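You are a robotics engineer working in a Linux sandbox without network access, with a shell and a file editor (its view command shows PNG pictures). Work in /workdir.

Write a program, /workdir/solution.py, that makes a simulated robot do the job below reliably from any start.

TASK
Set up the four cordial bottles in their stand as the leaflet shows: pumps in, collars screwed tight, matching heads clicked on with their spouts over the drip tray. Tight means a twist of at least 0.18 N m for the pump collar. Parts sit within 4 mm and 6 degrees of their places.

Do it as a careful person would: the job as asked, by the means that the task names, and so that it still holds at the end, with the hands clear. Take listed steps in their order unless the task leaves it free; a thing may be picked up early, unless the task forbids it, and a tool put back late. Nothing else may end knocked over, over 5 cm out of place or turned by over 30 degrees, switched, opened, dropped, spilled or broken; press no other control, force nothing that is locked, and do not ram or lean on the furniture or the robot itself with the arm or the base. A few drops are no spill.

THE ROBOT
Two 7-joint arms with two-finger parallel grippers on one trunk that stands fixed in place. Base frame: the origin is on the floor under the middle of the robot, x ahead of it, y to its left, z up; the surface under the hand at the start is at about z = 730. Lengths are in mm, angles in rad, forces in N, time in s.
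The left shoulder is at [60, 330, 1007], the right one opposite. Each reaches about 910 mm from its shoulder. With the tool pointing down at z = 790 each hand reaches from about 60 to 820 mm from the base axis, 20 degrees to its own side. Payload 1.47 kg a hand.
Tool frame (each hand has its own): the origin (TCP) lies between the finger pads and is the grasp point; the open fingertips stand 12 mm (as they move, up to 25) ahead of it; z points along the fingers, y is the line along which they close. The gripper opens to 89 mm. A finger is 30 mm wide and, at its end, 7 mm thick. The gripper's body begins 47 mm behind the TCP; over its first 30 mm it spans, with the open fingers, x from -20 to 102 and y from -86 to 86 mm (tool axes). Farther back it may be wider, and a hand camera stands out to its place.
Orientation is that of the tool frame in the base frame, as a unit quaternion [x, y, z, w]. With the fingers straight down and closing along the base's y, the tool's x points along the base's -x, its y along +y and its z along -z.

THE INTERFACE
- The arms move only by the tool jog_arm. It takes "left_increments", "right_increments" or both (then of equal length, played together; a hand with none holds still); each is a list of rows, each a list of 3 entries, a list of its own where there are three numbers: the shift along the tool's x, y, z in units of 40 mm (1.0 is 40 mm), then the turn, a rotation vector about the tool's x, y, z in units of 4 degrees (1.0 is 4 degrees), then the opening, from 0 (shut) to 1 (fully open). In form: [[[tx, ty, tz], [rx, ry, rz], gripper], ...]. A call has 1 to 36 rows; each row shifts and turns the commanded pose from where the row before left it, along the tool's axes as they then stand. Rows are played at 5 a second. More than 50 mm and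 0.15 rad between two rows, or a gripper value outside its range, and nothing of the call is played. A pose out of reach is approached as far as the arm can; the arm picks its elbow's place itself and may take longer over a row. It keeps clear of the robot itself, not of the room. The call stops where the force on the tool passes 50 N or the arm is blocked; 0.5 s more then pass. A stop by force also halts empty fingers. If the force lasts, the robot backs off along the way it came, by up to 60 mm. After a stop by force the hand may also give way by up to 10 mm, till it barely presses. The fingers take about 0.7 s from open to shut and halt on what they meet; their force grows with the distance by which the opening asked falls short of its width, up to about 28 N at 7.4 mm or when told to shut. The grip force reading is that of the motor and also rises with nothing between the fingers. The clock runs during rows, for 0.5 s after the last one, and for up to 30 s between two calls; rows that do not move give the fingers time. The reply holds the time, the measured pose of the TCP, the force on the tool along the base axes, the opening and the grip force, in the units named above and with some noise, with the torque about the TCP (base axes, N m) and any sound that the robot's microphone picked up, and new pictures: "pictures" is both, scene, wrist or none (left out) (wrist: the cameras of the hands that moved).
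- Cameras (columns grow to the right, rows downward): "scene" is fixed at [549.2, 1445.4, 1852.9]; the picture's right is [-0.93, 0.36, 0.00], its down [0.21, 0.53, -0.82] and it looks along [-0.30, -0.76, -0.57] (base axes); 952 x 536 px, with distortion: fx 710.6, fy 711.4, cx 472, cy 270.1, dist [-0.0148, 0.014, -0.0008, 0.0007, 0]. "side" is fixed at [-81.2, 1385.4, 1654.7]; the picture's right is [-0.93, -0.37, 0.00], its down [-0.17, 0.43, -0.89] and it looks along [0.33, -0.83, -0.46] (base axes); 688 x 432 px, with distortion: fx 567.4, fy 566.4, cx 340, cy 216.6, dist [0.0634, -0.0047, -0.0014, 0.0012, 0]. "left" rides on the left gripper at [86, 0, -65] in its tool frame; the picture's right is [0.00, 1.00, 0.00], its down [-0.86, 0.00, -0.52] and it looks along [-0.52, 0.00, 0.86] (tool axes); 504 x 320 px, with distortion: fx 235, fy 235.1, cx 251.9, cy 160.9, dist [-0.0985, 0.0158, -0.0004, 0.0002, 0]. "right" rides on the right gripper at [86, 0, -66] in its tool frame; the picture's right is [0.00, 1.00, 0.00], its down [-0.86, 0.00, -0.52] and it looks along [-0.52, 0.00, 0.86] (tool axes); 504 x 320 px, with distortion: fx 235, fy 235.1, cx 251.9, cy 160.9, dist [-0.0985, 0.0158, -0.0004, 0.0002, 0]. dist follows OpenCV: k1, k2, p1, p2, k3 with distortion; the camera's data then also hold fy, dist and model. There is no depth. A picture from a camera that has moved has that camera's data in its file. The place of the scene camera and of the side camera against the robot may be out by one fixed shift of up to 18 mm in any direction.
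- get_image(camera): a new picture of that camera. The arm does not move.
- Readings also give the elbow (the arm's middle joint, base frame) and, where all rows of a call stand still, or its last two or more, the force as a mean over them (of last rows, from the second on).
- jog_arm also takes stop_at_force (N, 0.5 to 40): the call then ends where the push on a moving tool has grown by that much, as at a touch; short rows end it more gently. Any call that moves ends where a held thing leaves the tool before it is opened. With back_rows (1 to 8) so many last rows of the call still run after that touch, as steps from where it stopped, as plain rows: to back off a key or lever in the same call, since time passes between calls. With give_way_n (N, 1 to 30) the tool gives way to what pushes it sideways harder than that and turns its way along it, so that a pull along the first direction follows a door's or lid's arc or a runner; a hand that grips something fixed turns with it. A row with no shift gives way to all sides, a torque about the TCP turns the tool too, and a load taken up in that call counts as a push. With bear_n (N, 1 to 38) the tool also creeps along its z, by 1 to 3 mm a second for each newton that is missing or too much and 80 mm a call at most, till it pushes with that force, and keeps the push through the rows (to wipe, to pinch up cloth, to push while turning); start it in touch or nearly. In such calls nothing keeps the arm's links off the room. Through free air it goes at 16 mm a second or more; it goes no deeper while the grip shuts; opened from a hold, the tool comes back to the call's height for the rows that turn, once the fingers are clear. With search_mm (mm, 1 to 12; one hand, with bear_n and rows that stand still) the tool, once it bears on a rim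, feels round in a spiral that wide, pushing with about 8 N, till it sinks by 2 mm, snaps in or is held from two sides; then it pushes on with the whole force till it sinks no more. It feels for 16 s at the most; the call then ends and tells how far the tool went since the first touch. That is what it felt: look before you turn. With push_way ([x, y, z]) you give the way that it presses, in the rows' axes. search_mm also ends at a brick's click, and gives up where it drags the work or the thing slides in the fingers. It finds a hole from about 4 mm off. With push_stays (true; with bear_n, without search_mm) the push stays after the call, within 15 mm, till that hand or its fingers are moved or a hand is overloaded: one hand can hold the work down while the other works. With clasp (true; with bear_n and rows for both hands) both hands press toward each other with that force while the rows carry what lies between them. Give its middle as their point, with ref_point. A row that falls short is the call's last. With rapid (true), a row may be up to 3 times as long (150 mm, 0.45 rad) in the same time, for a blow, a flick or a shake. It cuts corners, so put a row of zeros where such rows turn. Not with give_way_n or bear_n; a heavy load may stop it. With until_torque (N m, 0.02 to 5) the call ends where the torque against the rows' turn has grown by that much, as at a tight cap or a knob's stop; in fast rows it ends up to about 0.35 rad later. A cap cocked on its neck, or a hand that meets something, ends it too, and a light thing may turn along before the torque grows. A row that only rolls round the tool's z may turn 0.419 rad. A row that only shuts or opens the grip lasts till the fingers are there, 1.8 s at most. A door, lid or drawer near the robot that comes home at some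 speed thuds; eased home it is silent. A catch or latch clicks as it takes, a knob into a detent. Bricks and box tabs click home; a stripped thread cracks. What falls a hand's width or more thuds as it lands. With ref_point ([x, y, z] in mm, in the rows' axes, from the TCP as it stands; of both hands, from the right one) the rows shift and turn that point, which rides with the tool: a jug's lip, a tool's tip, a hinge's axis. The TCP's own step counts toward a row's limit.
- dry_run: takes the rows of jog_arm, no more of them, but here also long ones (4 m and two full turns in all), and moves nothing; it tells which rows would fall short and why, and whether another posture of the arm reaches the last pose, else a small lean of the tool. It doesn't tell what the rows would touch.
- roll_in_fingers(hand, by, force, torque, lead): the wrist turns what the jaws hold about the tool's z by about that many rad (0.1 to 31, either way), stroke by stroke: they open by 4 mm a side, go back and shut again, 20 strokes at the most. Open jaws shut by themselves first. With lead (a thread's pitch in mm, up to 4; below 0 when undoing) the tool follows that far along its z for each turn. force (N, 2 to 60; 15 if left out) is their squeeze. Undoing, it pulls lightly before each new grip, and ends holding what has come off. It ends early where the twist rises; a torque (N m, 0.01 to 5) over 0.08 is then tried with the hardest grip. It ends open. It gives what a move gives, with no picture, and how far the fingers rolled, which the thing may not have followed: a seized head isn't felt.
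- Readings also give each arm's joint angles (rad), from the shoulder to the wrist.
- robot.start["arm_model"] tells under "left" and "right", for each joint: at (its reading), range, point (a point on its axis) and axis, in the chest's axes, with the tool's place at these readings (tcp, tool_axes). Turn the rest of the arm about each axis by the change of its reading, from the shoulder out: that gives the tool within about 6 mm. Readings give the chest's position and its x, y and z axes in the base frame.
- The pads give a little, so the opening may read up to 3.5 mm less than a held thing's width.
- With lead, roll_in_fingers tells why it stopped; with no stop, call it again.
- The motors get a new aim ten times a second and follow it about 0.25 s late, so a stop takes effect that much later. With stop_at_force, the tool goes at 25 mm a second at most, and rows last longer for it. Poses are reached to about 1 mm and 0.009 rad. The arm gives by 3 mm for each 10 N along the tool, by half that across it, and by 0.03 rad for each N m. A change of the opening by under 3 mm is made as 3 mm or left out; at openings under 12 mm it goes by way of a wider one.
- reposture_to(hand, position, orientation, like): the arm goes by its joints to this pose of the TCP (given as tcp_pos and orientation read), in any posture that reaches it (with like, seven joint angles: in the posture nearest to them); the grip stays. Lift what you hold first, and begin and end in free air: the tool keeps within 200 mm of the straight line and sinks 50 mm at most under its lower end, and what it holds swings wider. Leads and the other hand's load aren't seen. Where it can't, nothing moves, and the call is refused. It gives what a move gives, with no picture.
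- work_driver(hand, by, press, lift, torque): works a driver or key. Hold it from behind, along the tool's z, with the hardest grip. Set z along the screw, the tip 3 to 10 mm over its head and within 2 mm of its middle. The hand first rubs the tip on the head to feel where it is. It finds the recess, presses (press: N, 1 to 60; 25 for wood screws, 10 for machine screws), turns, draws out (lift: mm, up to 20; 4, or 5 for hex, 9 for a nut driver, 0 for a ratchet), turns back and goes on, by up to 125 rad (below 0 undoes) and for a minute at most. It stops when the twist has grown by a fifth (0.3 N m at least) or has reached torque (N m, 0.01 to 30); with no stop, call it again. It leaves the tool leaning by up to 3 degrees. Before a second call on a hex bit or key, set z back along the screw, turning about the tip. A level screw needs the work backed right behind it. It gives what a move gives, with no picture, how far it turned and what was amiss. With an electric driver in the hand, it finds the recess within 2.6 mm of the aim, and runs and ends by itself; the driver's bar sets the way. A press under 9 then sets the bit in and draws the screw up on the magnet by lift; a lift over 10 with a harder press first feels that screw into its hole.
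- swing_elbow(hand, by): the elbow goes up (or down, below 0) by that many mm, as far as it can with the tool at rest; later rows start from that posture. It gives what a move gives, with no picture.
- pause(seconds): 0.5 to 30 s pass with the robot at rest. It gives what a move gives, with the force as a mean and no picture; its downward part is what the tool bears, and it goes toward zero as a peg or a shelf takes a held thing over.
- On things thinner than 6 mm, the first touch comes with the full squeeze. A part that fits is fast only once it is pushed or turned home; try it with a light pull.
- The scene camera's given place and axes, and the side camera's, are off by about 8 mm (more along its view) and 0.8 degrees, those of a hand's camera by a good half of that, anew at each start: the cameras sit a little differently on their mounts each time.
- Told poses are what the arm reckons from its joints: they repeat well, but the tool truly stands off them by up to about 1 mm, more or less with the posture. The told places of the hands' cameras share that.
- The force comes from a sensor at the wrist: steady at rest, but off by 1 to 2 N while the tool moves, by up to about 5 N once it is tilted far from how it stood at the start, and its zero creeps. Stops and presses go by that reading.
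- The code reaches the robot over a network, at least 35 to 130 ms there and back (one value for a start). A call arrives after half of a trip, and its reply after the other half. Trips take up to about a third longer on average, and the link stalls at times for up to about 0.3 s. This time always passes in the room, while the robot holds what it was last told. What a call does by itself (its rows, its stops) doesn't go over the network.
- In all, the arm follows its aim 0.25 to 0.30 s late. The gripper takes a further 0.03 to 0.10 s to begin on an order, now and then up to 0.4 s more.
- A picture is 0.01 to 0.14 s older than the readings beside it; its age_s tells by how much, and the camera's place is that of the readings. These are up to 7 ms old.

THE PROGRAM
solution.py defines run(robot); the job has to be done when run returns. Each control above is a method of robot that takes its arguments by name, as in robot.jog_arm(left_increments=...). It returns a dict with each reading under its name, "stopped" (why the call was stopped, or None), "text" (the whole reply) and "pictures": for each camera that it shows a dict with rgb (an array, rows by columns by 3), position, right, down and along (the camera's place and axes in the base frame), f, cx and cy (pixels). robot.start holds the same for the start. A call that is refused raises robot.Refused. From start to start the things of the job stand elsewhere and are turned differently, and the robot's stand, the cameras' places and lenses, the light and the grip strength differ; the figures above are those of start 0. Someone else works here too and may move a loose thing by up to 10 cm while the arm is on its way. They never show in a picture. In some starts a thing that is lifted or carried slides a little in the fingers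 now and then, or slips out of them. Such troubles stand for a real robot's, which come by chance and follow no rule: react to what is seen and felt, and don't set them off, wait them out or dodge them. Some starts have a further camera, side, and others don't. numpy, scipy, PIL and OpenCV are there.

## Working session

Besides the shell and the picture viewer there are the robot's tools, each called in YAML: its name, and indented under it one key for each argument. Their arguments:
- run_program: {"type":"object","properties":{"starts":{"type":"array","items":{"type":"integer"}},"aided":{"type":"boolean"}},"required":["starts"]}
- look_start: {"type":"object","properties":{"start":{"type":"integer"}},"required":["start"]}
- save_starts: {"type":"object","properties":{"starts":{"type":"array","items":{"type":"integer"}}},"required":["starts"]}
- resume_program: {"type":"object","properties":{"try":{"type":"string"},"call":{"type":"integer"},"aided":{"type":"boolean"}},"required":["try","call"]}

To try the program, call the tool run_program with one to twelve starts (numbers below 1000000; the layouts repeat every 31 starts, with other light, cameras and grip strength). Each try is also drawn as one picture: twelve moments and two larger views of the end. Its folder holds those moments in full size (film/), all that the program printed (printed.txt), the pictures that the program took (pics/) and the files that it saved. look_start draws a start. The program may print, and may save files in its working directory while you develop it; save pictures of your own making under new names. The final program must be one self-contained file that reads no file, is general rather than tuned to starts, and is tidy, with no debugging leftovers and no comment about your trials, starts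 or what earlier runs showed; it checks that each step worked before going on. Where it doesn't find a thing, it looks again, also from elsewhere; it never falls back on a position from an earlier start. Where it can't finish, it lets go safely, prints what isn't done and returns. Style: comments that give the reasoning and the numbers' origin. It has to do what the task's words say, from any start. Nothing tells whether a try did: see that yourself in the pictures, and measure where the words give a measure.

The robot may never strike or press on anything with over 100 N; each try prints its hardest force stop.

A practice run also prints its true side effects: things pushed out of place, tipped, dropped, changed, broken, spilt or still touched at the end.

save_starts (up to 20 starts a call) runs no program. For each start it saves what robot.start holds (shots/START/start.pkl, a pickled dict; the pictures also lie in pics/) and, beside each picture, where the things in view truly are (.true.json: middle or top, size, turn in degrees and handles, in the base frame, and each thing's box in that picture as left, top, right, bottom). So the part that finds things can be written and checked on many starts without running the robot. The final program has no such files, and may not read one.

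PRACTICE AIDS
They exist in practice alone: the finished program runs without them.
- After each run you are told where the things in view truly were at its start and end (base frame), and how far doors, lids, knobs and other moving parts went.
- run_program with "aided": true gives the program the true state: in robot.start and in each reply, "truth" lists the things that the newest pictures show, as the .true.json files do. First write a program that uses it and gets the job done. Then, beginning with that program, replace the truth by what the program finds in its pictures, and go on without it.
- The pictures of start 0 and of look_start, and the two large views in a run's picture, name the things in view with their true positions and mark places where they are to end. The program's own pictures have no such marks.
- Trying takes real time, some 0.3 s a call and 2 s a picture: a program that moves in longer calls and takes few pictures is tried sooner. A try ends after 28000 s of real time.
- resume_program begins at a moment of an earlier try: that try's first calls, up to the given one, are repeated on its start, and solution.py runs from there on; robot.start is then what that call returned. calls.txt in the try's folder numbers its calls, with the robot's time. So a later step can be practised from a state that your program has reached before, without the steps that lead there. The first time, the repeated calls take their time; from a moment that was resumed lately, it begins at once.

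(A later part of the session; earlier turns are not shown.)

```bash
cd /workdir && cat src/p3_arm.py
```

```text
# ---------------------------------------------------------------- the arms

OPEN, EMPTY = 89.0, 3.0     # the full opening, and less than the thinnest part's width


class Mishap(Exception):
    """A step did not go as expected. After a new look round it can be tried again."""


class Arm:
    def __init__(self, robot, readings, side):
        self.robot, self.readings, self.side = robot, readings, side
        model = robot.start["arm_model"][side]
        chest = shift(*readings["chest position"])
        chest[:3, :3] = np.transpose(readings["chest axes"])
        self.zero, self.limits = np.array(model["at"]), np.array(model["range"])
        self.pivots = apply(chest, np.array(model["point"]))
        self.axes = model["axis"] / norm(model["axis"])[:, None] @ chest[:3, :3].T
        self.tool = chest @ shift(*model["tcp"])
        self.tool[:3, :3] @= Rotation.from_matrix(np.transpose(model["tool_axes"])).as_matrix()
        self.opening = OPEN                 # as last asked for
        self.load = self.grasp = None       # the held thing, and how it was taken
        self.hold = None                    # its pose in the tool frame
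        self.mount = self.gain = None       # the camera's pose there, and its white balance

    @property
    def pose(self):
        pose = shift(*self.read("tcp_pos"))
        pose[:3, :3] = Rotation.from_quat(self.read("orientation")).as_matrix()
        return pose

    @property
    def width(self):
        return float(self.read("gripper_width"))

    def read(self, name):
        return np.array(self.readings[f"{self.side}_{name}"])

    def call(self, control, **arguments):
        try:
            reply = getattr(self.robot, control)(**arguments)
        except self.robot.Refused as refusal:
            raise Mishap(f"the {self.side} arm refused a move: {refusal}") from refusal
        self.readings.update(reply)
        if self.load and self.width < EMPTY:
            lost, self.load.pose, self.load = self.load.name, None, None
            raise Mishap(f"the {lost} has slipped out of the fingers")
        if self.load:
            self.load.pose = self.pose @ self.hold
        return reply

    def jog(self, pose, pace=0.1, **options):
        """A straight line, turning by `pace` rad a row at most. It is reckoned from the measured
        pose, so a move that goes on the way the last one went also takes out the joints' slack."""
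        move = to_step(inv(self.pose) @ pose)
        count = int(max(norm(move[:3]) / 20, norm(move[3:]) / pace)) + 1
        step, twist = move[:3] / count, move[3:] / count
        rows = [[(Rotation.from_rotvec(-twist * done).apply(step) / 40).tolist(),
                 (np.degrees(twist) / 4).tolist(), self.opening / OPEN] for done in range(count)]
        return self.call("jog_arm", **{f"{self.side}_increments": rows}, **options)

    def grip(self, opening):
        self.opening = min(float(opening), OPEN)
        self.jog(self.pose)

    def swing(self, pose, joints, splits=3):
        """Go by the joints. The robot refuses a swing that tips a load on the way;
        its two halves tip it less, and a short piece can be jogged."""
        try:
            reply = self.call("reposture_to", hand=self.side, position=pose[:3, 3].tolist(),
                              orientation=Rotation.from_matrix(pose[:3, :3]).as_quat().tolist(),
                              like=joints.tolist()) if splits >= 0 else self.jog(pose)
        except Mishap:
            if splits < 0:
                raise
            middle = (self.read("joint angles") + joints) / 2
            self.swing(self.forward(middle[None])[0][0], middle, splits - 1)
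            return self.swing(pose, joints, splits - 1)
        if reply["stopped"]:
            raise Mishap(f"the {self.side} arm was stopped on its way: {reply['stopped']}")

    def snapshot(self):
        """A picture, and the hand as it stood then."""
        return self.jog(self.pose, pictures="wrist")["pictures"][self.side], self.hand()

    def hand(self):
        return Thing("hand", hand_shape(round(self.width)), pose=self.pose)

    def forward(self, joints):
        """For rows of joint angles the tool's pose, and each joint's point and axis."""
        pose, pivots, axes = np.tile(np.eye(4), (len(joints), 1, 1)), [], []
        for angle, pivot, axis in zip((joints - self.zero).T[..., None, None], self.pivots, self.axes):
            pivots.append(apply(pose, pivot[None])[:, 0])
            axes.append(pose[:, :3, :3] @ axis)
            twist = np.zeros((4, 4))
            twist[:3] = np.c_[np.cross(np.eye(3), axis), np.cross(pivot, axis)]
            pose = pose @ (np.eye(4) + np.sin(angle) * twist + (1 - np.cos(angle)) * (twist @ twist))
        return pose @ self.tool, np.stack(pivots, 1), np.stack(axes, 1)

    def solve(self, poses, margin=1.0):
        """Joint angles for the poses, and which are in reach with a margin for corrections.
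        The third joint stays at zero: that keeps the elbow high and away from the trunk."""
        poses = np.array(poses)
        joints = np.tile([0, 0.1, 0, 1.5, 0, 1.2, 0.0], (len(poses), 1))
        wanted = poses[:, :3, 3] - 200 * poses[:, :3, 2] - self.pivots[0]
        now = self.forward(joints[:1])[0][0, :3, 3] - self.pivots[0]
        joints[:, 0] = (np.arctan2(wanted[:, 1], wanted[:, 0]) - np.arctan2(now[1], now[0])) * self.axes[0, 2]
        free = [0, 1, 3, 4, 5]
        for _ in range(16):
            tool, pivots, axes = self.forward(joints)
            slope = np.dstack([np.cross(axes, tool[:, None, :3, 3] - pivots) / 300,
                               np.cross(axes, tool[:, None, :3, 2])])[:, free]
            miss = np.hstack([(poses - tool)[:, :3, 3] / 300, (poses - tool)[:, :3, 2]])
            step = np.linalg.solve(slope @ np.swapaxes(slope, 1, 2) + 1e-3 * np.eye(5), slope @ miss[..., None])
            joints[:, free] += np.clip(step[..., 0], -0.3, 0.3)
        joints[:, 6] = np.arctan2((np.cross(tool[:, :3, 0], poses[:, :3, 0]) * axes[:, 6]).sum(1),
                                  (tool[:, :3, 0] * poses[:, :3, 0]).sum(1))
        stretch = norm(pivots[:, 5] - pivots[:, 0])
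        slack = norm(pivots[:, 3] - pivots[:, 0]) + norm(pivots[:, 5] - pivots[:, 3]) - stretch
        spare = np.minimum(joints - self.limits[:, 0], self.limits[:, 1] - joints).min(1)
        # Neither at a joint's end, nor stretched out straight, nor folded against the robot.
        return joints, (norm(miss) < 1e-3) & (spare > 0.15 * margin) & (slack > 8 * margin) \
            & (stretch > 215 + 15 * margin) & (pivots[:, 5, 0] > 170 + 20 * margin)


# ---------------------------------------------------------------- the scene

COLOURS = ("teal", "green", "red", "yellow")    # the leaflet's order: mint, lime, cherry, lemon
# Things agree with their pictures by 0.35 to 0.7, in glare or shadow by 0.25. The best
# look-alike on the whole table stays under 0.25, the best at a given place under 0.15.
SEEN, THERE = 0.28, 0.19


def tool_at(x, y, z, yaw, lean=0.0):
    """A tool pose; with a lean above zero the fingers point away from the camera's side."""
    return shift(x, y, z) @ turn("z", yaw) @ turn("y", -lean) @ DOWN


# Poses above everything on the table that show all of it in reach, from three sides.
LOOKOUTS = {"left": [(400, 120, 1080, 0, -10), (500, 230, 1070, 270), (480, 200, 1080, 90),
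                     (400, 420, 1090, 345, -10)],
            "right": [(480, -130, 1060, 270), (480, -180, 1060, 90), (480, -450, 1050, 90),
                      (540, -330, 1050, 30, -10), (400, -420, 1070, 15, -12)]}


class Scene:
    """What is known of the table, and moving and looking about in it."""

    def __init__(self, robot):
        readings = dict(robot.start)
        self.arms = [Arm(robot, readings, side) for side in ("left", "right")]
        self.stand, self.rack = Thing("stand", STAND, "brown"), Thing("pump rack", RACK, "edge")
        self.bottles = {c: Thing(f"{c} bottle", BOTTLE, c) for c in COLOURS}
        self.pumps = [Thing("pump", PUMP, "white") for _ in COLOURS]
        self.collars = [Thing("collar", COLLAR, "black") for _ in COLOURS]
        self.heads = {c: Thing(f"{c} head", HEAD, c) for c in COLOURS}
        self.leaflet = Thing("leaflet", LEAFLET, "white")
        self.things = [self.stand, self.rack, self.leaflet,
                       *self.bottles.values(), *self.pumps, *self.heads.values(), *self.collars]

    def other_arm(self, arm):
        return self.arms[arm is self.arms[0]]

    def holder(self, thing):
        return next((arm for arm in self.arms if arm.load is thing), None)

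    def known(self, *but):
        return [thing for thing in self.things if thing.pose is not None and thing not in but]

    def move(self, thing, pose):
        """Note a thing's new pose; what sits on it goes along."""
        for rider in self.known():
            if rider.base is thing:
                self.move(rider, pose @ inv(thing.pose) @ rider.pose)
        thing.pose = pose

    # ---- keeping clear

    def obstacles(self, arm):
        return self.known(arm.load) + [self.other_arm(arm).hand()]

    @staticmethod
    def gaps(points, obstacles, far=40.0):
        """For each row of points, its least distance to the obstacles, up to `far`."""
        flat = points.reshape(-1, 3)
        least, low, high = np.full(len(flat), far), flat.min(0) - far, flat.max(0) + far
        for thing in obstacles:
            corners = apply(thing.pose, thing.shape.points)
            if (corners.min(0) < high).all() and (corners.max(0) > low).all():
                local = apply(inv(thing.pose), flat)
                near = ((local > thing.shape.low - far) & (local < thing.shape.high + far)).all(1)
                least[near] = np.minimum(least[near], thing.shape.gap(local[near]))
        return least.reshape(points.shape[:-1]).min(-1)

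    def clearance(self, arm, joints, width, obstacles):
        """The room round the hand and the forearm (55 thick from its middle) in these
        postures. The mats' height is known well, so the fingertips may come closer to it.
        Far to the side of the things there may be a wall."""
        tool, pivots, _ = arm.forward(joints)
        hand = apply(tool, hand_shape(round(width)).skin)
        forearm = np.hstack([np.linspace(pivots[:, 3], pivots[:, 5], 8, axis=1), pivots[:, 5:],
                             apply(tool, np.array([(0, 0, -200), (0, 0, -245)]))])
        sides = [-350, 350] + [thing.middle[1] for thing in self.known()]
        return np.min([self.gaps(hand, obstacles), 4 * (hand[..., 2].min(1) - MAT - 2),
                       self.gaps(forearm, obstacles, 95.0) - 55, forearm[..., 2].min(1) - MAT - 55,
                       forearm[..., 1].min(1) - min(sides) + 150, max(sides) + 150 - forearm[..., 1].max(1)], 0)

    def room(self, arm, joints):
        """The room round the arm as it is now, and round its load."""
        obstacles = self.obstacles(arm)
        room = self.clearance(arm, joints, arm.width, obstacles)
        if arm.load:
            load = apply(arm.forward(joints)[0] @ arm.hold, arm.load.shape.skin)
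            room = np.min([room, self.gaps(load, obstacles), load[..., 2].min(1) - MAT], 0)
        return room

    @staticmethod
    def hidden(point, eyes, obstacles):
        return np.max([thing.nearness(point, eyes, 3) for thing in obstacles], 0) > 1

    def route(self, arm, target, cramped=False):
        """Postures to swing through. Swings keep 15 mm clear, except near the two ends,
        and going sideways low down costs extra, since things there may have been moved."""
        poses = [target]
        for end in (arm.pose, target):
            inward = (arm.pivots[0] - end[:3, 3]) * (1, 1, 0)
            poses += [raised(raised(end, back, inward / norm(inward)), rise) for back in (0, 60, 130)
                      for rise in np.unique(np.clip(1100 - end[2, 3], 0, (60, 130, 220)))]
            if cramped:
                poses += [raised(end, far, -end[:3, 2]) for far in (30, 80)]
                poses += [shift(*aside) @ end for far, rise in ((30, 30), (70, 10), (70, 70))
                          for aside in ring(far, rise)[::4]]
        joints, reached = arm.solve(poses, 0.3)
        if not reached[0]:
            raise Mishap(f"a pose is out of the {arm.side} arm's reach")
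        nodes = np.vstack([arm.read("joint angles"), joints[reached]])
        marks = hand_shape(round(arm.width)).points[::40]
        if arm.load:
            marks = np.vstack([marks, apply(arm.hold, arm.load.shape.points[::20])])

        def trail(a, b, count):
            return apply(arm.forward(np.linspace(nodes[a], nodes[b], count))[0], marks)

        def cost(a, b):
            points = trail(a, b, 9)
            sideways = norm(np.diff(points[..., :2], axis=0)).mean(1)
            low = ramp(points[..., 2].min(1), 930, 860)
            return 40 + 30 * abs(nodes[a] - nodes[b]).max() + norm(np.diff(points, axis=0)).mean(1).sum() \
                + 1.5 * sideways @ (low[1:] + low[:-1])

        def free(a, b):
            length = norm(np.diff(trail(a, b, 9), axis=0)).max(1).sum()
            gone = np.linspace(0, length, int(length / 12) + 3)
            needed = np.minimum(15, np.minimum(spare[a] + 0.1 * gone, spare[b] + 0.1 * gone[::-1]))
            return (self.room(arm, np.linspace(nodes[a], nodes[b], len(gone))) > needed).all()

        spare = np.r_[np.minimum(self.room(arm, nodes[:2]) - 3, 6), np.full(len(nodes), 7 if cramped else 15)]
        queue, closed = [(0.0, [0])], set()
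        while queue:
            spent, path = heapq.heappop(queue)
            if path[-1] in closed or len(path) > 1 and not free(*path[-2:]):
                continue
            if path[-1] == 1:
                return nodes[path[1:]]
            closed.add(path[-1])
            for node in set(range(len(nodes))) - closed:
                heapq.heappush(queue, (spent + cost(path[-1], node), path + [node]))
        if cramped:
            raise Mishap(f"the {arm.side} arm has no free way")
        return self.route(arm, target, True)

    def travel(self, arm, target):
        path = self.route(arm, target)
        for pose, joints in zip([*arm.forward(path)[0][:-1], target], path):
            arm.swing(pose, joints)

    def park(self, arm):
        """Wait at the last lookout, on the arm's own side."""
        home = tool_at(*LOOKOUTS[arm.side][-1])
        if norm(arm.pose[:3, 3] - home[:3, 3]) > 10:
            self.travel(arm, home)

    # ---- looking

    def view(self, arm, pressed=False):
        """A new view. What the hand holds is checked in it, and then masked out."""
        picture, hand = arm.snapshot()
        view = View(picture, hand.pose @ arm.mount, [hand], arm.gain)
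        if arm.load:
            self.check_hold(arm, view, pressed)
            view = View(picture, view.pose, [hand, arm.load], arm.gain)
        return view

    def check_hold(self, arm, view, pressed):
        """Between flat pads a part mostly stays as it is. It may also slide and, once it has been
        `pressed` on something, swivel. The greater the change, the clearer the picture has to be."""
        part = arm.load
        frame, others = part.pose @ arm.grasp.frame, self.obstacles(arm)
        slides = [(0, z) for z in (3, -3, 6, -6, 9, -9, 13, 18)] + [(x, 0) for x in (3, -3, 6, -6)]
        cases = [(0.0, (1, 0.2, 0, 0, 0, 0.02), (0, 0), 0)]
        cases += [(0.03 + 0.01 * abs(x) + 0.006 * abs(z), (0.7, 0.2, 0.7, 0, 0, 0.02), (x, z), 0) for x, z in slides]
        cases += [(0.15, (2, 0.2, 2, 0, 0.1, 0.1), (0, z), swivel)
                  for z in (0, -5) for swivel in (0, -12, 12) if pressed]
        best, score = part, 0.2
        for doubt, sigma, (x, z), swivel in cases:
            if score + doubt < 0.65:        # no picture matches better than that
                guess = part.at(shift(*arm.pose[:3, :3] @ (x, 0, z)) @ frame @ turn("y", swivel) @ inv(arm.grasp.frame))
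                guess = fitted(guess, [view], frame, sigma, others, 4 * max(sigma[0], 1))
                if (merit := matched(guess, [view], others) - doubt) > score:
                    best, score = guess, merit
        dev_hold(arm, view, part, best, others)  #DEV
        part.pose, arm.hold = best.pose, inv(arm.pose) @ best.pose

    def look_at(self, arm, point, like, apart, pressed):
        """A close view of a point past the fingers, with the hand turned as nearly as it
        can be like the given pose. The things `apart` are the ones to be looked at."""
        turns = [shift(*-like[:3, 3]) @ like]
        turns += [tool_at(0, 0, 0, yaw, lean) for yaw in range(0, 360, 30) for lean in (0, -30)]
        options = list(itertools.product(turns, (140, 170, 200, 240, 290)))
        poses = np.array([shift(*point) @ turned_by @ shift(*-(arm.mount @ (0, -0.2 * far, far, 1))[:3])
                          for turned_by, far in options])
        joints, reached = arm.solve(poses)
        eyes = (poses @ arm.mount)[:, :3, 3]
        cost = np.array([far + 100 * norm(to_step(inv(like) @ turned_by)[3:]) for turned_by, far in options])
        cost += 300 * (self.hidden(point, eyes, self.known(arm.load, *apart)) | (eyes[:, 2] < point[2] + 100))
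        cost[~reached | (self.room(arm, joints) < 15)] = np.inf
        if cost.min() == np.inf:
            raise Mishap(f"the {arm.side} hand finds no place to look from")
        self.travel(arm, poses[cost.argmin()])
        return self.view(arm, pressed)

    def tour(self, arm):
        """Views from the arm's lookouts. The first tour also calibrates the camera,
        for which the fingers are shown at several openings."""
        shots, widths = [], []
        for lookout, opening in zip(LOOKOUTS[arm.side], (20, 50, OPEN, OPEN, OPEN)):
            self.travel(arm, tool_at(*lookout))
            if not arm.load:
                arm.grip(opening)
            picture, hand = arm.snapshot()
            shots.append((picture, [hand, arm.load.at(arm.load.pose)] if arm.load else [hand]))
            widths.append(arm.width)

        def views():
            return [View(picture, near[0].pose @ arm.mount, near, arm.gain) for picture, near in shots]

        if arm.mount is None:
            camera = shift(*picture["position"])
            camera[:3, :3] = Rotation.from_matrix(
                np.transpose([picture[axis] for axis in ("right", "down", "along")])).as_matrix()
            arm.mount = inv(hand.pose) @ camera
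            arm.gain = white_balance(views())
            arm.mount = calibrate([View(shot[0], arm.mount, [], arm.gain) for shot in shots], widths, arm.mount)
        return views()

    def look_further(self, views):
        """Views from four more places, chosen to show what the things have hidden of the table."""
        points = np.insert(GRID[15:160:6, 35:-40:6], 2, MAT + 10, -1).reshape(-1, 3)

        def shown(camera, points):      # in the picture, ahead of the fingers and not far off
            x, y, z = apply(inv(camera), points).T
            return (abs(x) < 0.9 * z) & (-0.6 * z < y) & (y < 0) & (z < 520) \
                & ~self.hidden(camera[:3, 3], points, self.known())

        count, more = np.sum([shown(view.pose, points) for view in views], 0), []
        points, count = points[count < 2], count[count < 2]
        for arm in self.arms:
            poses = np.array([tool_at(x, arm.pivots[0, 1] + y, 1040, yaw, -10) for x in (380, 520, 660)
                              for y in (-200, 0, 200) for yaw in range(0, 360, 60)])
            joints, reached = arm.solve(poses)
            poses = poses[reached & (self.room(arm, joints) > 30)]
            shows = np.array([shown(pose @ arm.mount, points) for pose in poses])
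            for _ in range(min(len(poses), 2)):
                best = np.argmax(shows @ 0.3 ** count * np.random.uniform(0.5, 1, len(poses)))  # anew each time
                count += shows[best]
                self.travel(arm, poses[best])
                more.append(self.view(arm))
            self.park(arm)
        return more

    def survey(self):
        """Look over the whole table, check each thing's place and search for the missing."""
        first = self.stand.pose is None
        self.park(self.arms[1])
        tours = {arm: self.tour(arm) for arm in self.arms}
        views = sum(tours.values(), [])
        for things in [self.things[:2], self.things[:2], self.things] if first else []:
            self.take_stock(things, views)
            for arm, tour in tours.items() if self.known(self.leaflet) else ():
                arm.mount = true_up(tour, self.known(self.leaflet), arm.mount)
        self.take_stock(self.things, views)
        if len(self.known()) < len(self.things):
            views += self.look_further(views)
            self.take_stock(self.things, views)
        return views

    def take_stock(self, things, views):
        for thing in things:
            loose = thing.base is not self.stand and not self.holder(thing)
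            if thing.pose is not None and loose and not self.refit(thing, views, close=False):
                if thing is self.stand:
                    self.find(thing, views)
                else:
                    thing.pose = thing.base = None
        for thing in things:
            if thing.pose is None:
                self.find(thing, views)

    def refit(self, thing, views, close=True):
        """Correct the pose of a thing and of what sits on it, and tell whether the views bear it
        out. Close views come from one side only, so they must be clear to change how a part lies."""
        group = [thing] + [rider for rider in self.known() if rider.base is thing]
        others = self.known(*group, *(arm.load for arm in self.arms))

        def slid(sigma, reach):
            return fit([(view, group) for view in views], shift(*thing.middle), sigma, others, reach) @ thing.pose

        def judged(measure, pose):
            moved = [member.at(pose @ inv(thing.pose) @ member.pose) for member in group]
            return measure(moved, views, others + moved)

        if thing.base:      # it has a mm or two of play
            poses = [slid((1.5, 1.5, 0, 0, 0, 0.03), 4)]
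        elif len(RESTS[thing.shape]) == 1:
            poses = [slid((10, 10, 0, 0, 0, 0.1), reach) for reach in (8, 20)]
        else:               # a collar's two ends look much the same
            ends = [shift(), shift(z=COLLAR.high[2]) @ turn("y", 180)][:1 + (close and thing.shape is COLLAR)]
            poses = [slid((15, 15, 0, 0, 0, 0.3), 8)] if close else []
            poses += [settle(thing.at(thing.pose @ end), views, others, 8, 0.1 if close else 3).pose for end in ends]
        pose = max(poses, key=lambda pose: judged(matched, pose) + 0.04 * (pose is poses[0]))
        if close: dev_fit("refit", thing, thing.at(pose), judged(agreement, pose), views, others)  #DEV
        if judged(agreement, pose) < (THERE if close else SEEN):
            return False
        self.move(thing, pose)
        return True

    def find(self, thing, views):
        """Search the rack, then the table and, for what may have fallen, the stand."""
        others = self.known(thing)
        twins = [other for other in others if other.shape is thing.shape]

        def best(found):
            return max([(0, None)] + [
                (score, pose) for score, pose in found
                if all(norm(thing.at(pose).middle - twin.middle) > 22 for twin in twins)], key=lambda f: f[0])

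        score = 0
        if thing.shape is PUMP and self.rack.pose is not None:
            slots = [thing.at(self.rack.pose @ shift(x, 0, 8)) for x in SLOT_X]
            score, pose = best((agreement(slot, views, others), slot.pose) for slot in slots)
            thing.base = self.rack if score > SEEN else None
        for lift in (0, TRAY - 3, POCKET_RIM - 3) if len(RESTS[thing.shape]) > 1 else (0,):
            if score <= SEEN:
                score, pose = best(search(thing, views, others, 4 if thing.shape is COLLAR else 1, lift))
                score -= 0.12 * (thing.shape is PUMP)       # a mat's edge can pass for a lying pump
        if score > SEEN and thing.pose is not None:
            self.move(thing, pose)
        elif score > SEEN:
            thing.pose = pose
```

```bash
cd /workdir && cat src/p4_hands.py
```

```text
# ---------------------------------------------------------------- grasping

# The tool's pose in the part's frame; `frame` has y across the pads and z along the part.
Grasp = collections.namedtuple("Grasp", "cost width pose frame by_foot")
# The tool's pose on a part, and the direction that it comes from and leaves in.
Stance = collections.namedtuple("Stance", "cost arm grasp tool way", defaults=[None] * 4)
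NO_STANCE = Stance(np.inf)

# Bands that the pads can take: frame, width, lower and upper end, turns of the hand.
# Parts that lie the wrong way up are taken by the foot, which leaves their top to the other hand.
FOOT = turn("y", 180)
BANDS = {BOTTLE: [(shift(), 52, 85, 114, [0]), (shift(), 52, 62, 91, [0])],
         PUMP: [(shift(), 15, 127, 142, [0]), (FOOT, 16.6, -117, -88, [0])],
         COLLAR: [(shift(), 35.6, 5, 19, [0]), (FOOT, 35.6, -8, 0, [0])],
         HEAD: [(shift(), 25.6, 11, 25, range(10, 360, 20)), (FOOT, 21.5, -7, 0, range(0, 360, 30))],
         STAND: [(shift(y=POCKET_Y), 16, 40, 56, [90, 270])],       # the wall between two pockets
         RACK: [(shift(), 30, 112, 130, [0])]}
ALIKE = {BOTTLE: 90, PUMP: 20, COLLAR: 15, HEAD: 360, STAND: 360, RACK: 180}    # turns that change nothing
DEPTH = {BOTTLE: 40, PUMP: 122, COLLAR: 48, HEAD: 11}       # from first overlap to the seat
GAPE = 16           # how much wider than a part the fingers open
HOVER = 65
TOUCH = 6           # N; the reading is off by up to 2 while the arm moves


def cheapest(stances):
    return min(stances, key=lambda stance: stance.cost, default=NO_STANCE)


@functools.lru_cache(None)
def grasps(shape):
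    """Ways to hold a shape, plainest first. The hand may lean about the line that it closes
    along, or stand back; the pads' lowest corner never passes the band's lower end."""
    found = []
    for rank, (origin, width, low, high, spins) in enumerate(BANDS[shape]):
        by_foot, half = origin is FOOT, (high - low) / 2
        for spin, lean, back in itertools.product(spins, (0, -15, 15, -30, 30, -45, -60, -75, -90),
                                                  (0,) if by_foot else (0, 3, 6)):
            sine, cosine = np.sin(np.radians(lean)), np.cos(np.radians(lean))
            x = (14.6 - half) * sine        # a pad is 29.2 wide and ends 1.4 short of the tip
            height = low + max(half, half * cosine + (14.6 - abs(x)) * abs(sine))
            frame = origin @ shift(z=height) @ turn("z", spin)
            pose = frame @ tool_at(0, 0, 0, 0, lean) @ shift(-x, 0, 1.4 + half - back - tip_of(width))
            cost = max(lean / 3, -lean / 5) + 1.5 * back + 6 * rank + (shape is HEAD) * abs(spin % 180 - 90) / 5
            if shape in (STAND, RACK) or hand_shape(round(width + 4)).gap(apply(inv(pose), shape.skin)).min() > 1:
                found.append(Grasp(cost, width, pose, frame, by_foot))
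    return sorted(found, key=lambda grasp: grasp.cost)


class Hands(Scene):
    """Taking things, and bringing them into a hold that suits the place they go to."""

    def __init__(self, robot):
        super().__init__(robot)
        self.spots = []     # where parts have stood level, so that another can be set there

    def stance(self, arm, grasp, part, pose, rise=HOVER, slanted=False, obstacles=None):
        """The best way to have the hand on a part at that pose, with a straight way of
        `rise` to it: from above or, if it may be `slanted`, along the fingers."""
        if obstacles is None:
            obstacles = self.known(part)
        tools = [pose @ turn("z", spin) @ grasp.pose for spin in range(0, 360, ALIKE[part.shape])]
        options = [(tool, UP) for tool in tools if tool[2, 2] < 0.1]
        options += [(tool, -tool[:3, 2]) for tool in tools if slanted and -0.99 < tool[2, 2] < 0.1]
        if not options:
            return NO_STANCE
        poses = np.array([[raised(tool, h, way) for h in np.linspace(0, rise, 5)] for tool, way in options])
        joints, reached = arm.solve(poses.reshape(-1, 4, 4))
        joints = joints.reshape(-1, 5, 7)
        usable = np.flatnonzero(reached.reshape(-1, 5).all(1) & (np.ptp(joints[..., 6], axis=1) < 1))
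        room = np.full(len(options), 12.0)
        for level in range(5):
            if len(usable):
                room[usable] = np.minimum(
                    room[usable], self.clearance(arm, joints[usable, level], grasp.width + GAPE, obstacles))
                usable = usable[room[usable] > 2.5]
        top = part.at(pose).middle + 0.4 * part.shape.high[2] * max(pose[2, 2], 0) * UP
        cost = (12 - room) ** 2 / 6 + 0.3 * abs(joints[:, 0, 6]) \
            + 10 * self.hidden(top, (poses[:, 3] @ arm.mount)[:, :3, 3], obstacles)
        return cheapest(Stance(cost[i], arm, grasp, *options[i]) for i in usable)

    def placing(self, arm, grasp, part, goal):
        return NO_STANCE if grasp.by_foot else self.stance(arm, grasp, part, goal, DEPTH[part.shape] + 25)

    def plan(self, part, pose, goal=None, detours=True, limit=np.inf):
        """How to take a part at that pose so that it gets to the goal most simply: straight
        there, or else by way of the table or of the other hand."""
        best = Stance(limit)
        seated = pose[2, 3] > MAT + 4 and tilt_of(pose) < 10
        rise = max(HOVER, seated * (DEPTH.get(part.shape, 0) + 15))
        for grasp, arm in itertools.product(grasps(part.shape), self.arms):
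            if grasp.cost + 60 * grasp.by_foot >= best.cost:
                continue
            stance = self.stance(arm, grasp, part, pose, rise, not seated)
            cost = grasp.cost + stance.cost
            if goal is not None and cost < best.cost:
                detour = 60 if grasp.by_foot else 20 if grasp.pose[2, 2] < -0.4 else np.inf
                cost += min(self.placing(arm, grasp, part, goal).cost, detour if detours else np.inf)
            if cost < best.cost:
                best = stance._replace(cost=cost)
        return best if best.arm else NO_STANCE

    def review(self, part, views):
        """Correct a loose part's pose from close views."""
        if part.base:
            self.refit(part.base, views)
        before = part.middle
        if not self.refit(part, views) or norm(part.middle - before) > 8:
            raise Mishap(f"the {part.name} is not where it was")

    def take(self, part, stance, review):
        """Close the fingers on a part, looking twice on the way. False if the part
        turns out to lie so differently that the grasp has to be chosen anew."""
        _, arm, grasp, tool, way = stance
        planned, views = part.pose, []
        on_part = inv(planned) @ tool
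        arm.grip(grasp.width + GAPE)
        self.travel(arm, raised(tool, HOVER, way))
        for height in (28, 0):
            views.append(self.view(arm))
            review(part, views)
            aim = part.pose @ on_part
            if norm(to_step(inv(tool) @ aim) * (1, 1, 1, 70, 70, 40)) > 8:
                arm.jog(raised(tool, HOVER, way))
                return False
            arm.jog(raised(aim, height, way), stop_at_force=TOUCH)
            if norm((arm.pose - raised(aim, height, way))[:3, 3]) > 3.5:
                arm.jog(raised(tool, HOVER, way))
                raise Mishap(f"the fingers met something on their way to the {part.name}")
        arm.grip(0)
        if abs(arm.width - grasp.width) > 3:
            arm.grip(0)         # the fingers start late now and then
        if abs(arm.width - grasp.width) > 3:
            arm.grip(max(arm.width, grasp.width) + GAPE)
            arm.jog(raised(aim, HOVER, way))
            raise Mishap(f"the fingers did not close on the {part.name}")
        # The pads have centred and squared the part; in the other ways it is as last seen.
        arm.hold = from_step(to_step(inv(arm.pose) @ aim) * (1, 0, 1, 0, 1, 0)) @ inv(grasp.pose)
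        arm.load, arm.grasp, part.base = part, grasp, None
        return True

    @staticmethod
    def let_go(arm, way=UP):
        arm.load = None
        arm.grip(arm.grasp.width + GAPE)
        arm.jog(raised(arm.pose, 36, way))

    def slide(self, thing, goal):
        """Draw the stand, or the rack with its mat, a little way along the table."""
        for _ in range(3):
            stance = cheapest(self.stance(arm, grasp, thing, thing.pose) for arm in self.arms
                              for grasp in grasps(thing.shape)[:4] if self.stance(arm, grasp, thing, goal).arm)
            if stance.arm:
                self.park(self.other_arm(stance.arm))
                if self.take(thing, stance, self.review):
                    stance.arm.load = None      # it is never lifted
                    stance.arm.jog(goal @ inv(thing.pose) @ stance.arm.pose, stop_at_force=20)
                    self.let_go(stance.arm)
                    self.move(thing, goal)
                    self.survey()
                    return

    def pick(self, part, goal):
        for _ in range(4):
            stance = self.plan(part, part.pose, goal)
            if not stance.arm:
                break
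            arm = stance.arm
            self.park(self.other_arm(arm))
            if self.take(part, stance, self.review):
                part.lay = part.pose
                seated = part.pose[2, 3] > MAT + 4 and tilt_of(part.pose) < 10
                if abs(part.pose[2, :3]).max() > 0.999 and part.lowest < MAT + 2:
                    self.spots.append(np.r_[(part.pose @ (0, 0, part.shape.high[2] / 2, 1))[:2], part.lowest])
                if arm.jog(raised(arm.pose, max(HOVER, seated * (DEPTH[part.shape] + 15)), stance.way))["stopped"]:
                    raise Mishap(f"lifting the {part.name} failed")
                self.view(arm)
                return
        raise Mishap(f"no hand can get at the {part.name}")

    def set_down(self, arm, goal, more=()):
        """Stand the held part on a free spot, or a pump in the rack, or leave it at one of
        `more` poses, so that it can go to the goal from there."""
        part, best = arm.load, NO_STANCE
        if part.shape is PUMP and self.rack.pose is not None:
            base, rise, poses = self.rack, DEPTH[PUMP] + 25, [self.rack.pose @ shift(x, 0, 8) for x in SLOT_X]
        else:
            base, rise, poses = None, HOVER, [shift(*spot) @ turn("z", yaw_of(self.stand.pose) + yaw)
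                                              for spot in self.spots for yaw in range(0, ALIKE[part.shape], 45)]
        poses = [pose for pose in poses if self.gaps(apply(pose, part.shape.skin)[None], self.known(part, base)) > 20]
        for pose in [*poses, *more]:
            if best.cost > 4:
                stance = self.stance(arm, arm.grasp, part, pose, rise)
                if stance.cost < best.cost:
                    onward = min(self.plan(part, pose, goal, False, min(best.cost - stance.cost, 20)).cost, 50)
                    best = cheapest([best, stance._replace(cost=stance.cost + onward)])
        if not best.arm:
            raise Mishap(f"there is no place to set the {part.name} down")
        self.park(self.other_arm(arm))
        self.travel(arm, raised(best.tool, rise))
        self.view(arm)
        tool = best.tool @ inv(arm.grasp.pose) @ inv(arm.hold)
        arm.jog(raised(tool, rise - 20))
        arm.jog(raised(tool, -8), stop_at_force=TOUCH / 2)
        if arm.pose[2, 3] > tool[2, 3] + 15:
            arm.jog(raised(tool, rise))
            raise Mishap(f"something is in the way of setting the {part.name} down")
        self.let_go(arm)
        part.pose, part.base = best.tool @ inv(arm.grasp.pose), base

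    def hand_over(self, giver, goal):
        """Hold the part out level between the two arms, for the other hand to take its top."""
        part, taker, best, offer = giver.load, self.other_arm(giver), NO_STANCE, None
        toward = turn("x", -90 if giver.side == "right" else 90)
        poses = np.array([shift(x, 0, 1040) @ toward @ turn("z", roll) @ inv(giver.hold)
                          for x in (420, 500) for roll in range(0, 360, 30)])
        joints, reached = giver.solve(poses)
        for tool in poses[reached & (self.room(giver, joints) > 15)]:
            obstacles = self.known(part) + [giver.hand().at(tool)]
            for grasp in grasps(part.shape):
                if grasp.cost < min(best.cost, 10) and grasp.pose[2, 2] < -0.99:
                    stance = self.stance(taker, grasp, part, tool @ giver.hold, HOVER, True, obstacles)
                    if grasp.cost + stance.cost < best.cost:
                        best, offer = stance._replace(cost=grasp.cost + stance.cost), tool
        if not best.arm:
            raise Mishap(f"the hands cannot pass the {part.name}")

        def review(part, views):
            others = self.known(part) + [giver.hand()]
            seen = fitted(part, views, shift(*part.middle), [2] * 3 + [0.02] * 3, others)
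            dev_fit("offer", part, seen, [agreement(seen, views, others)], views, others)  #DEV
            part.pose = seen.pose

        self.park(taker)
        self.travel(giver, offer)
        self.view(giver)
        if self.take(part, best._replace(way=-best.tool[:3, 2]), review):
            self.let_go(giver, -giver.pose[:3, 2])
            self.park(giver)
            self.view(taker)

    def fetch(self, part, goal):
        """Get a part into a hand that can set it at the goal, and give the stance for that."""
        for _ in range(8):
            arm = self.holder(part)
            if arm is None:
                self.pick(part, goal)
            elif arm.grasp.by_foot:
                self.hand_over(arm, goal)
            else:
                stance = self.placing(arm, arm.grasp._replace(pose=inv(arm.hold)), part, goal)
                if stance.arm:
                    return stance
                self.set_down(arm, goal)
        raise Mishap(f"the {part.name} could not be got into a good hold")
```

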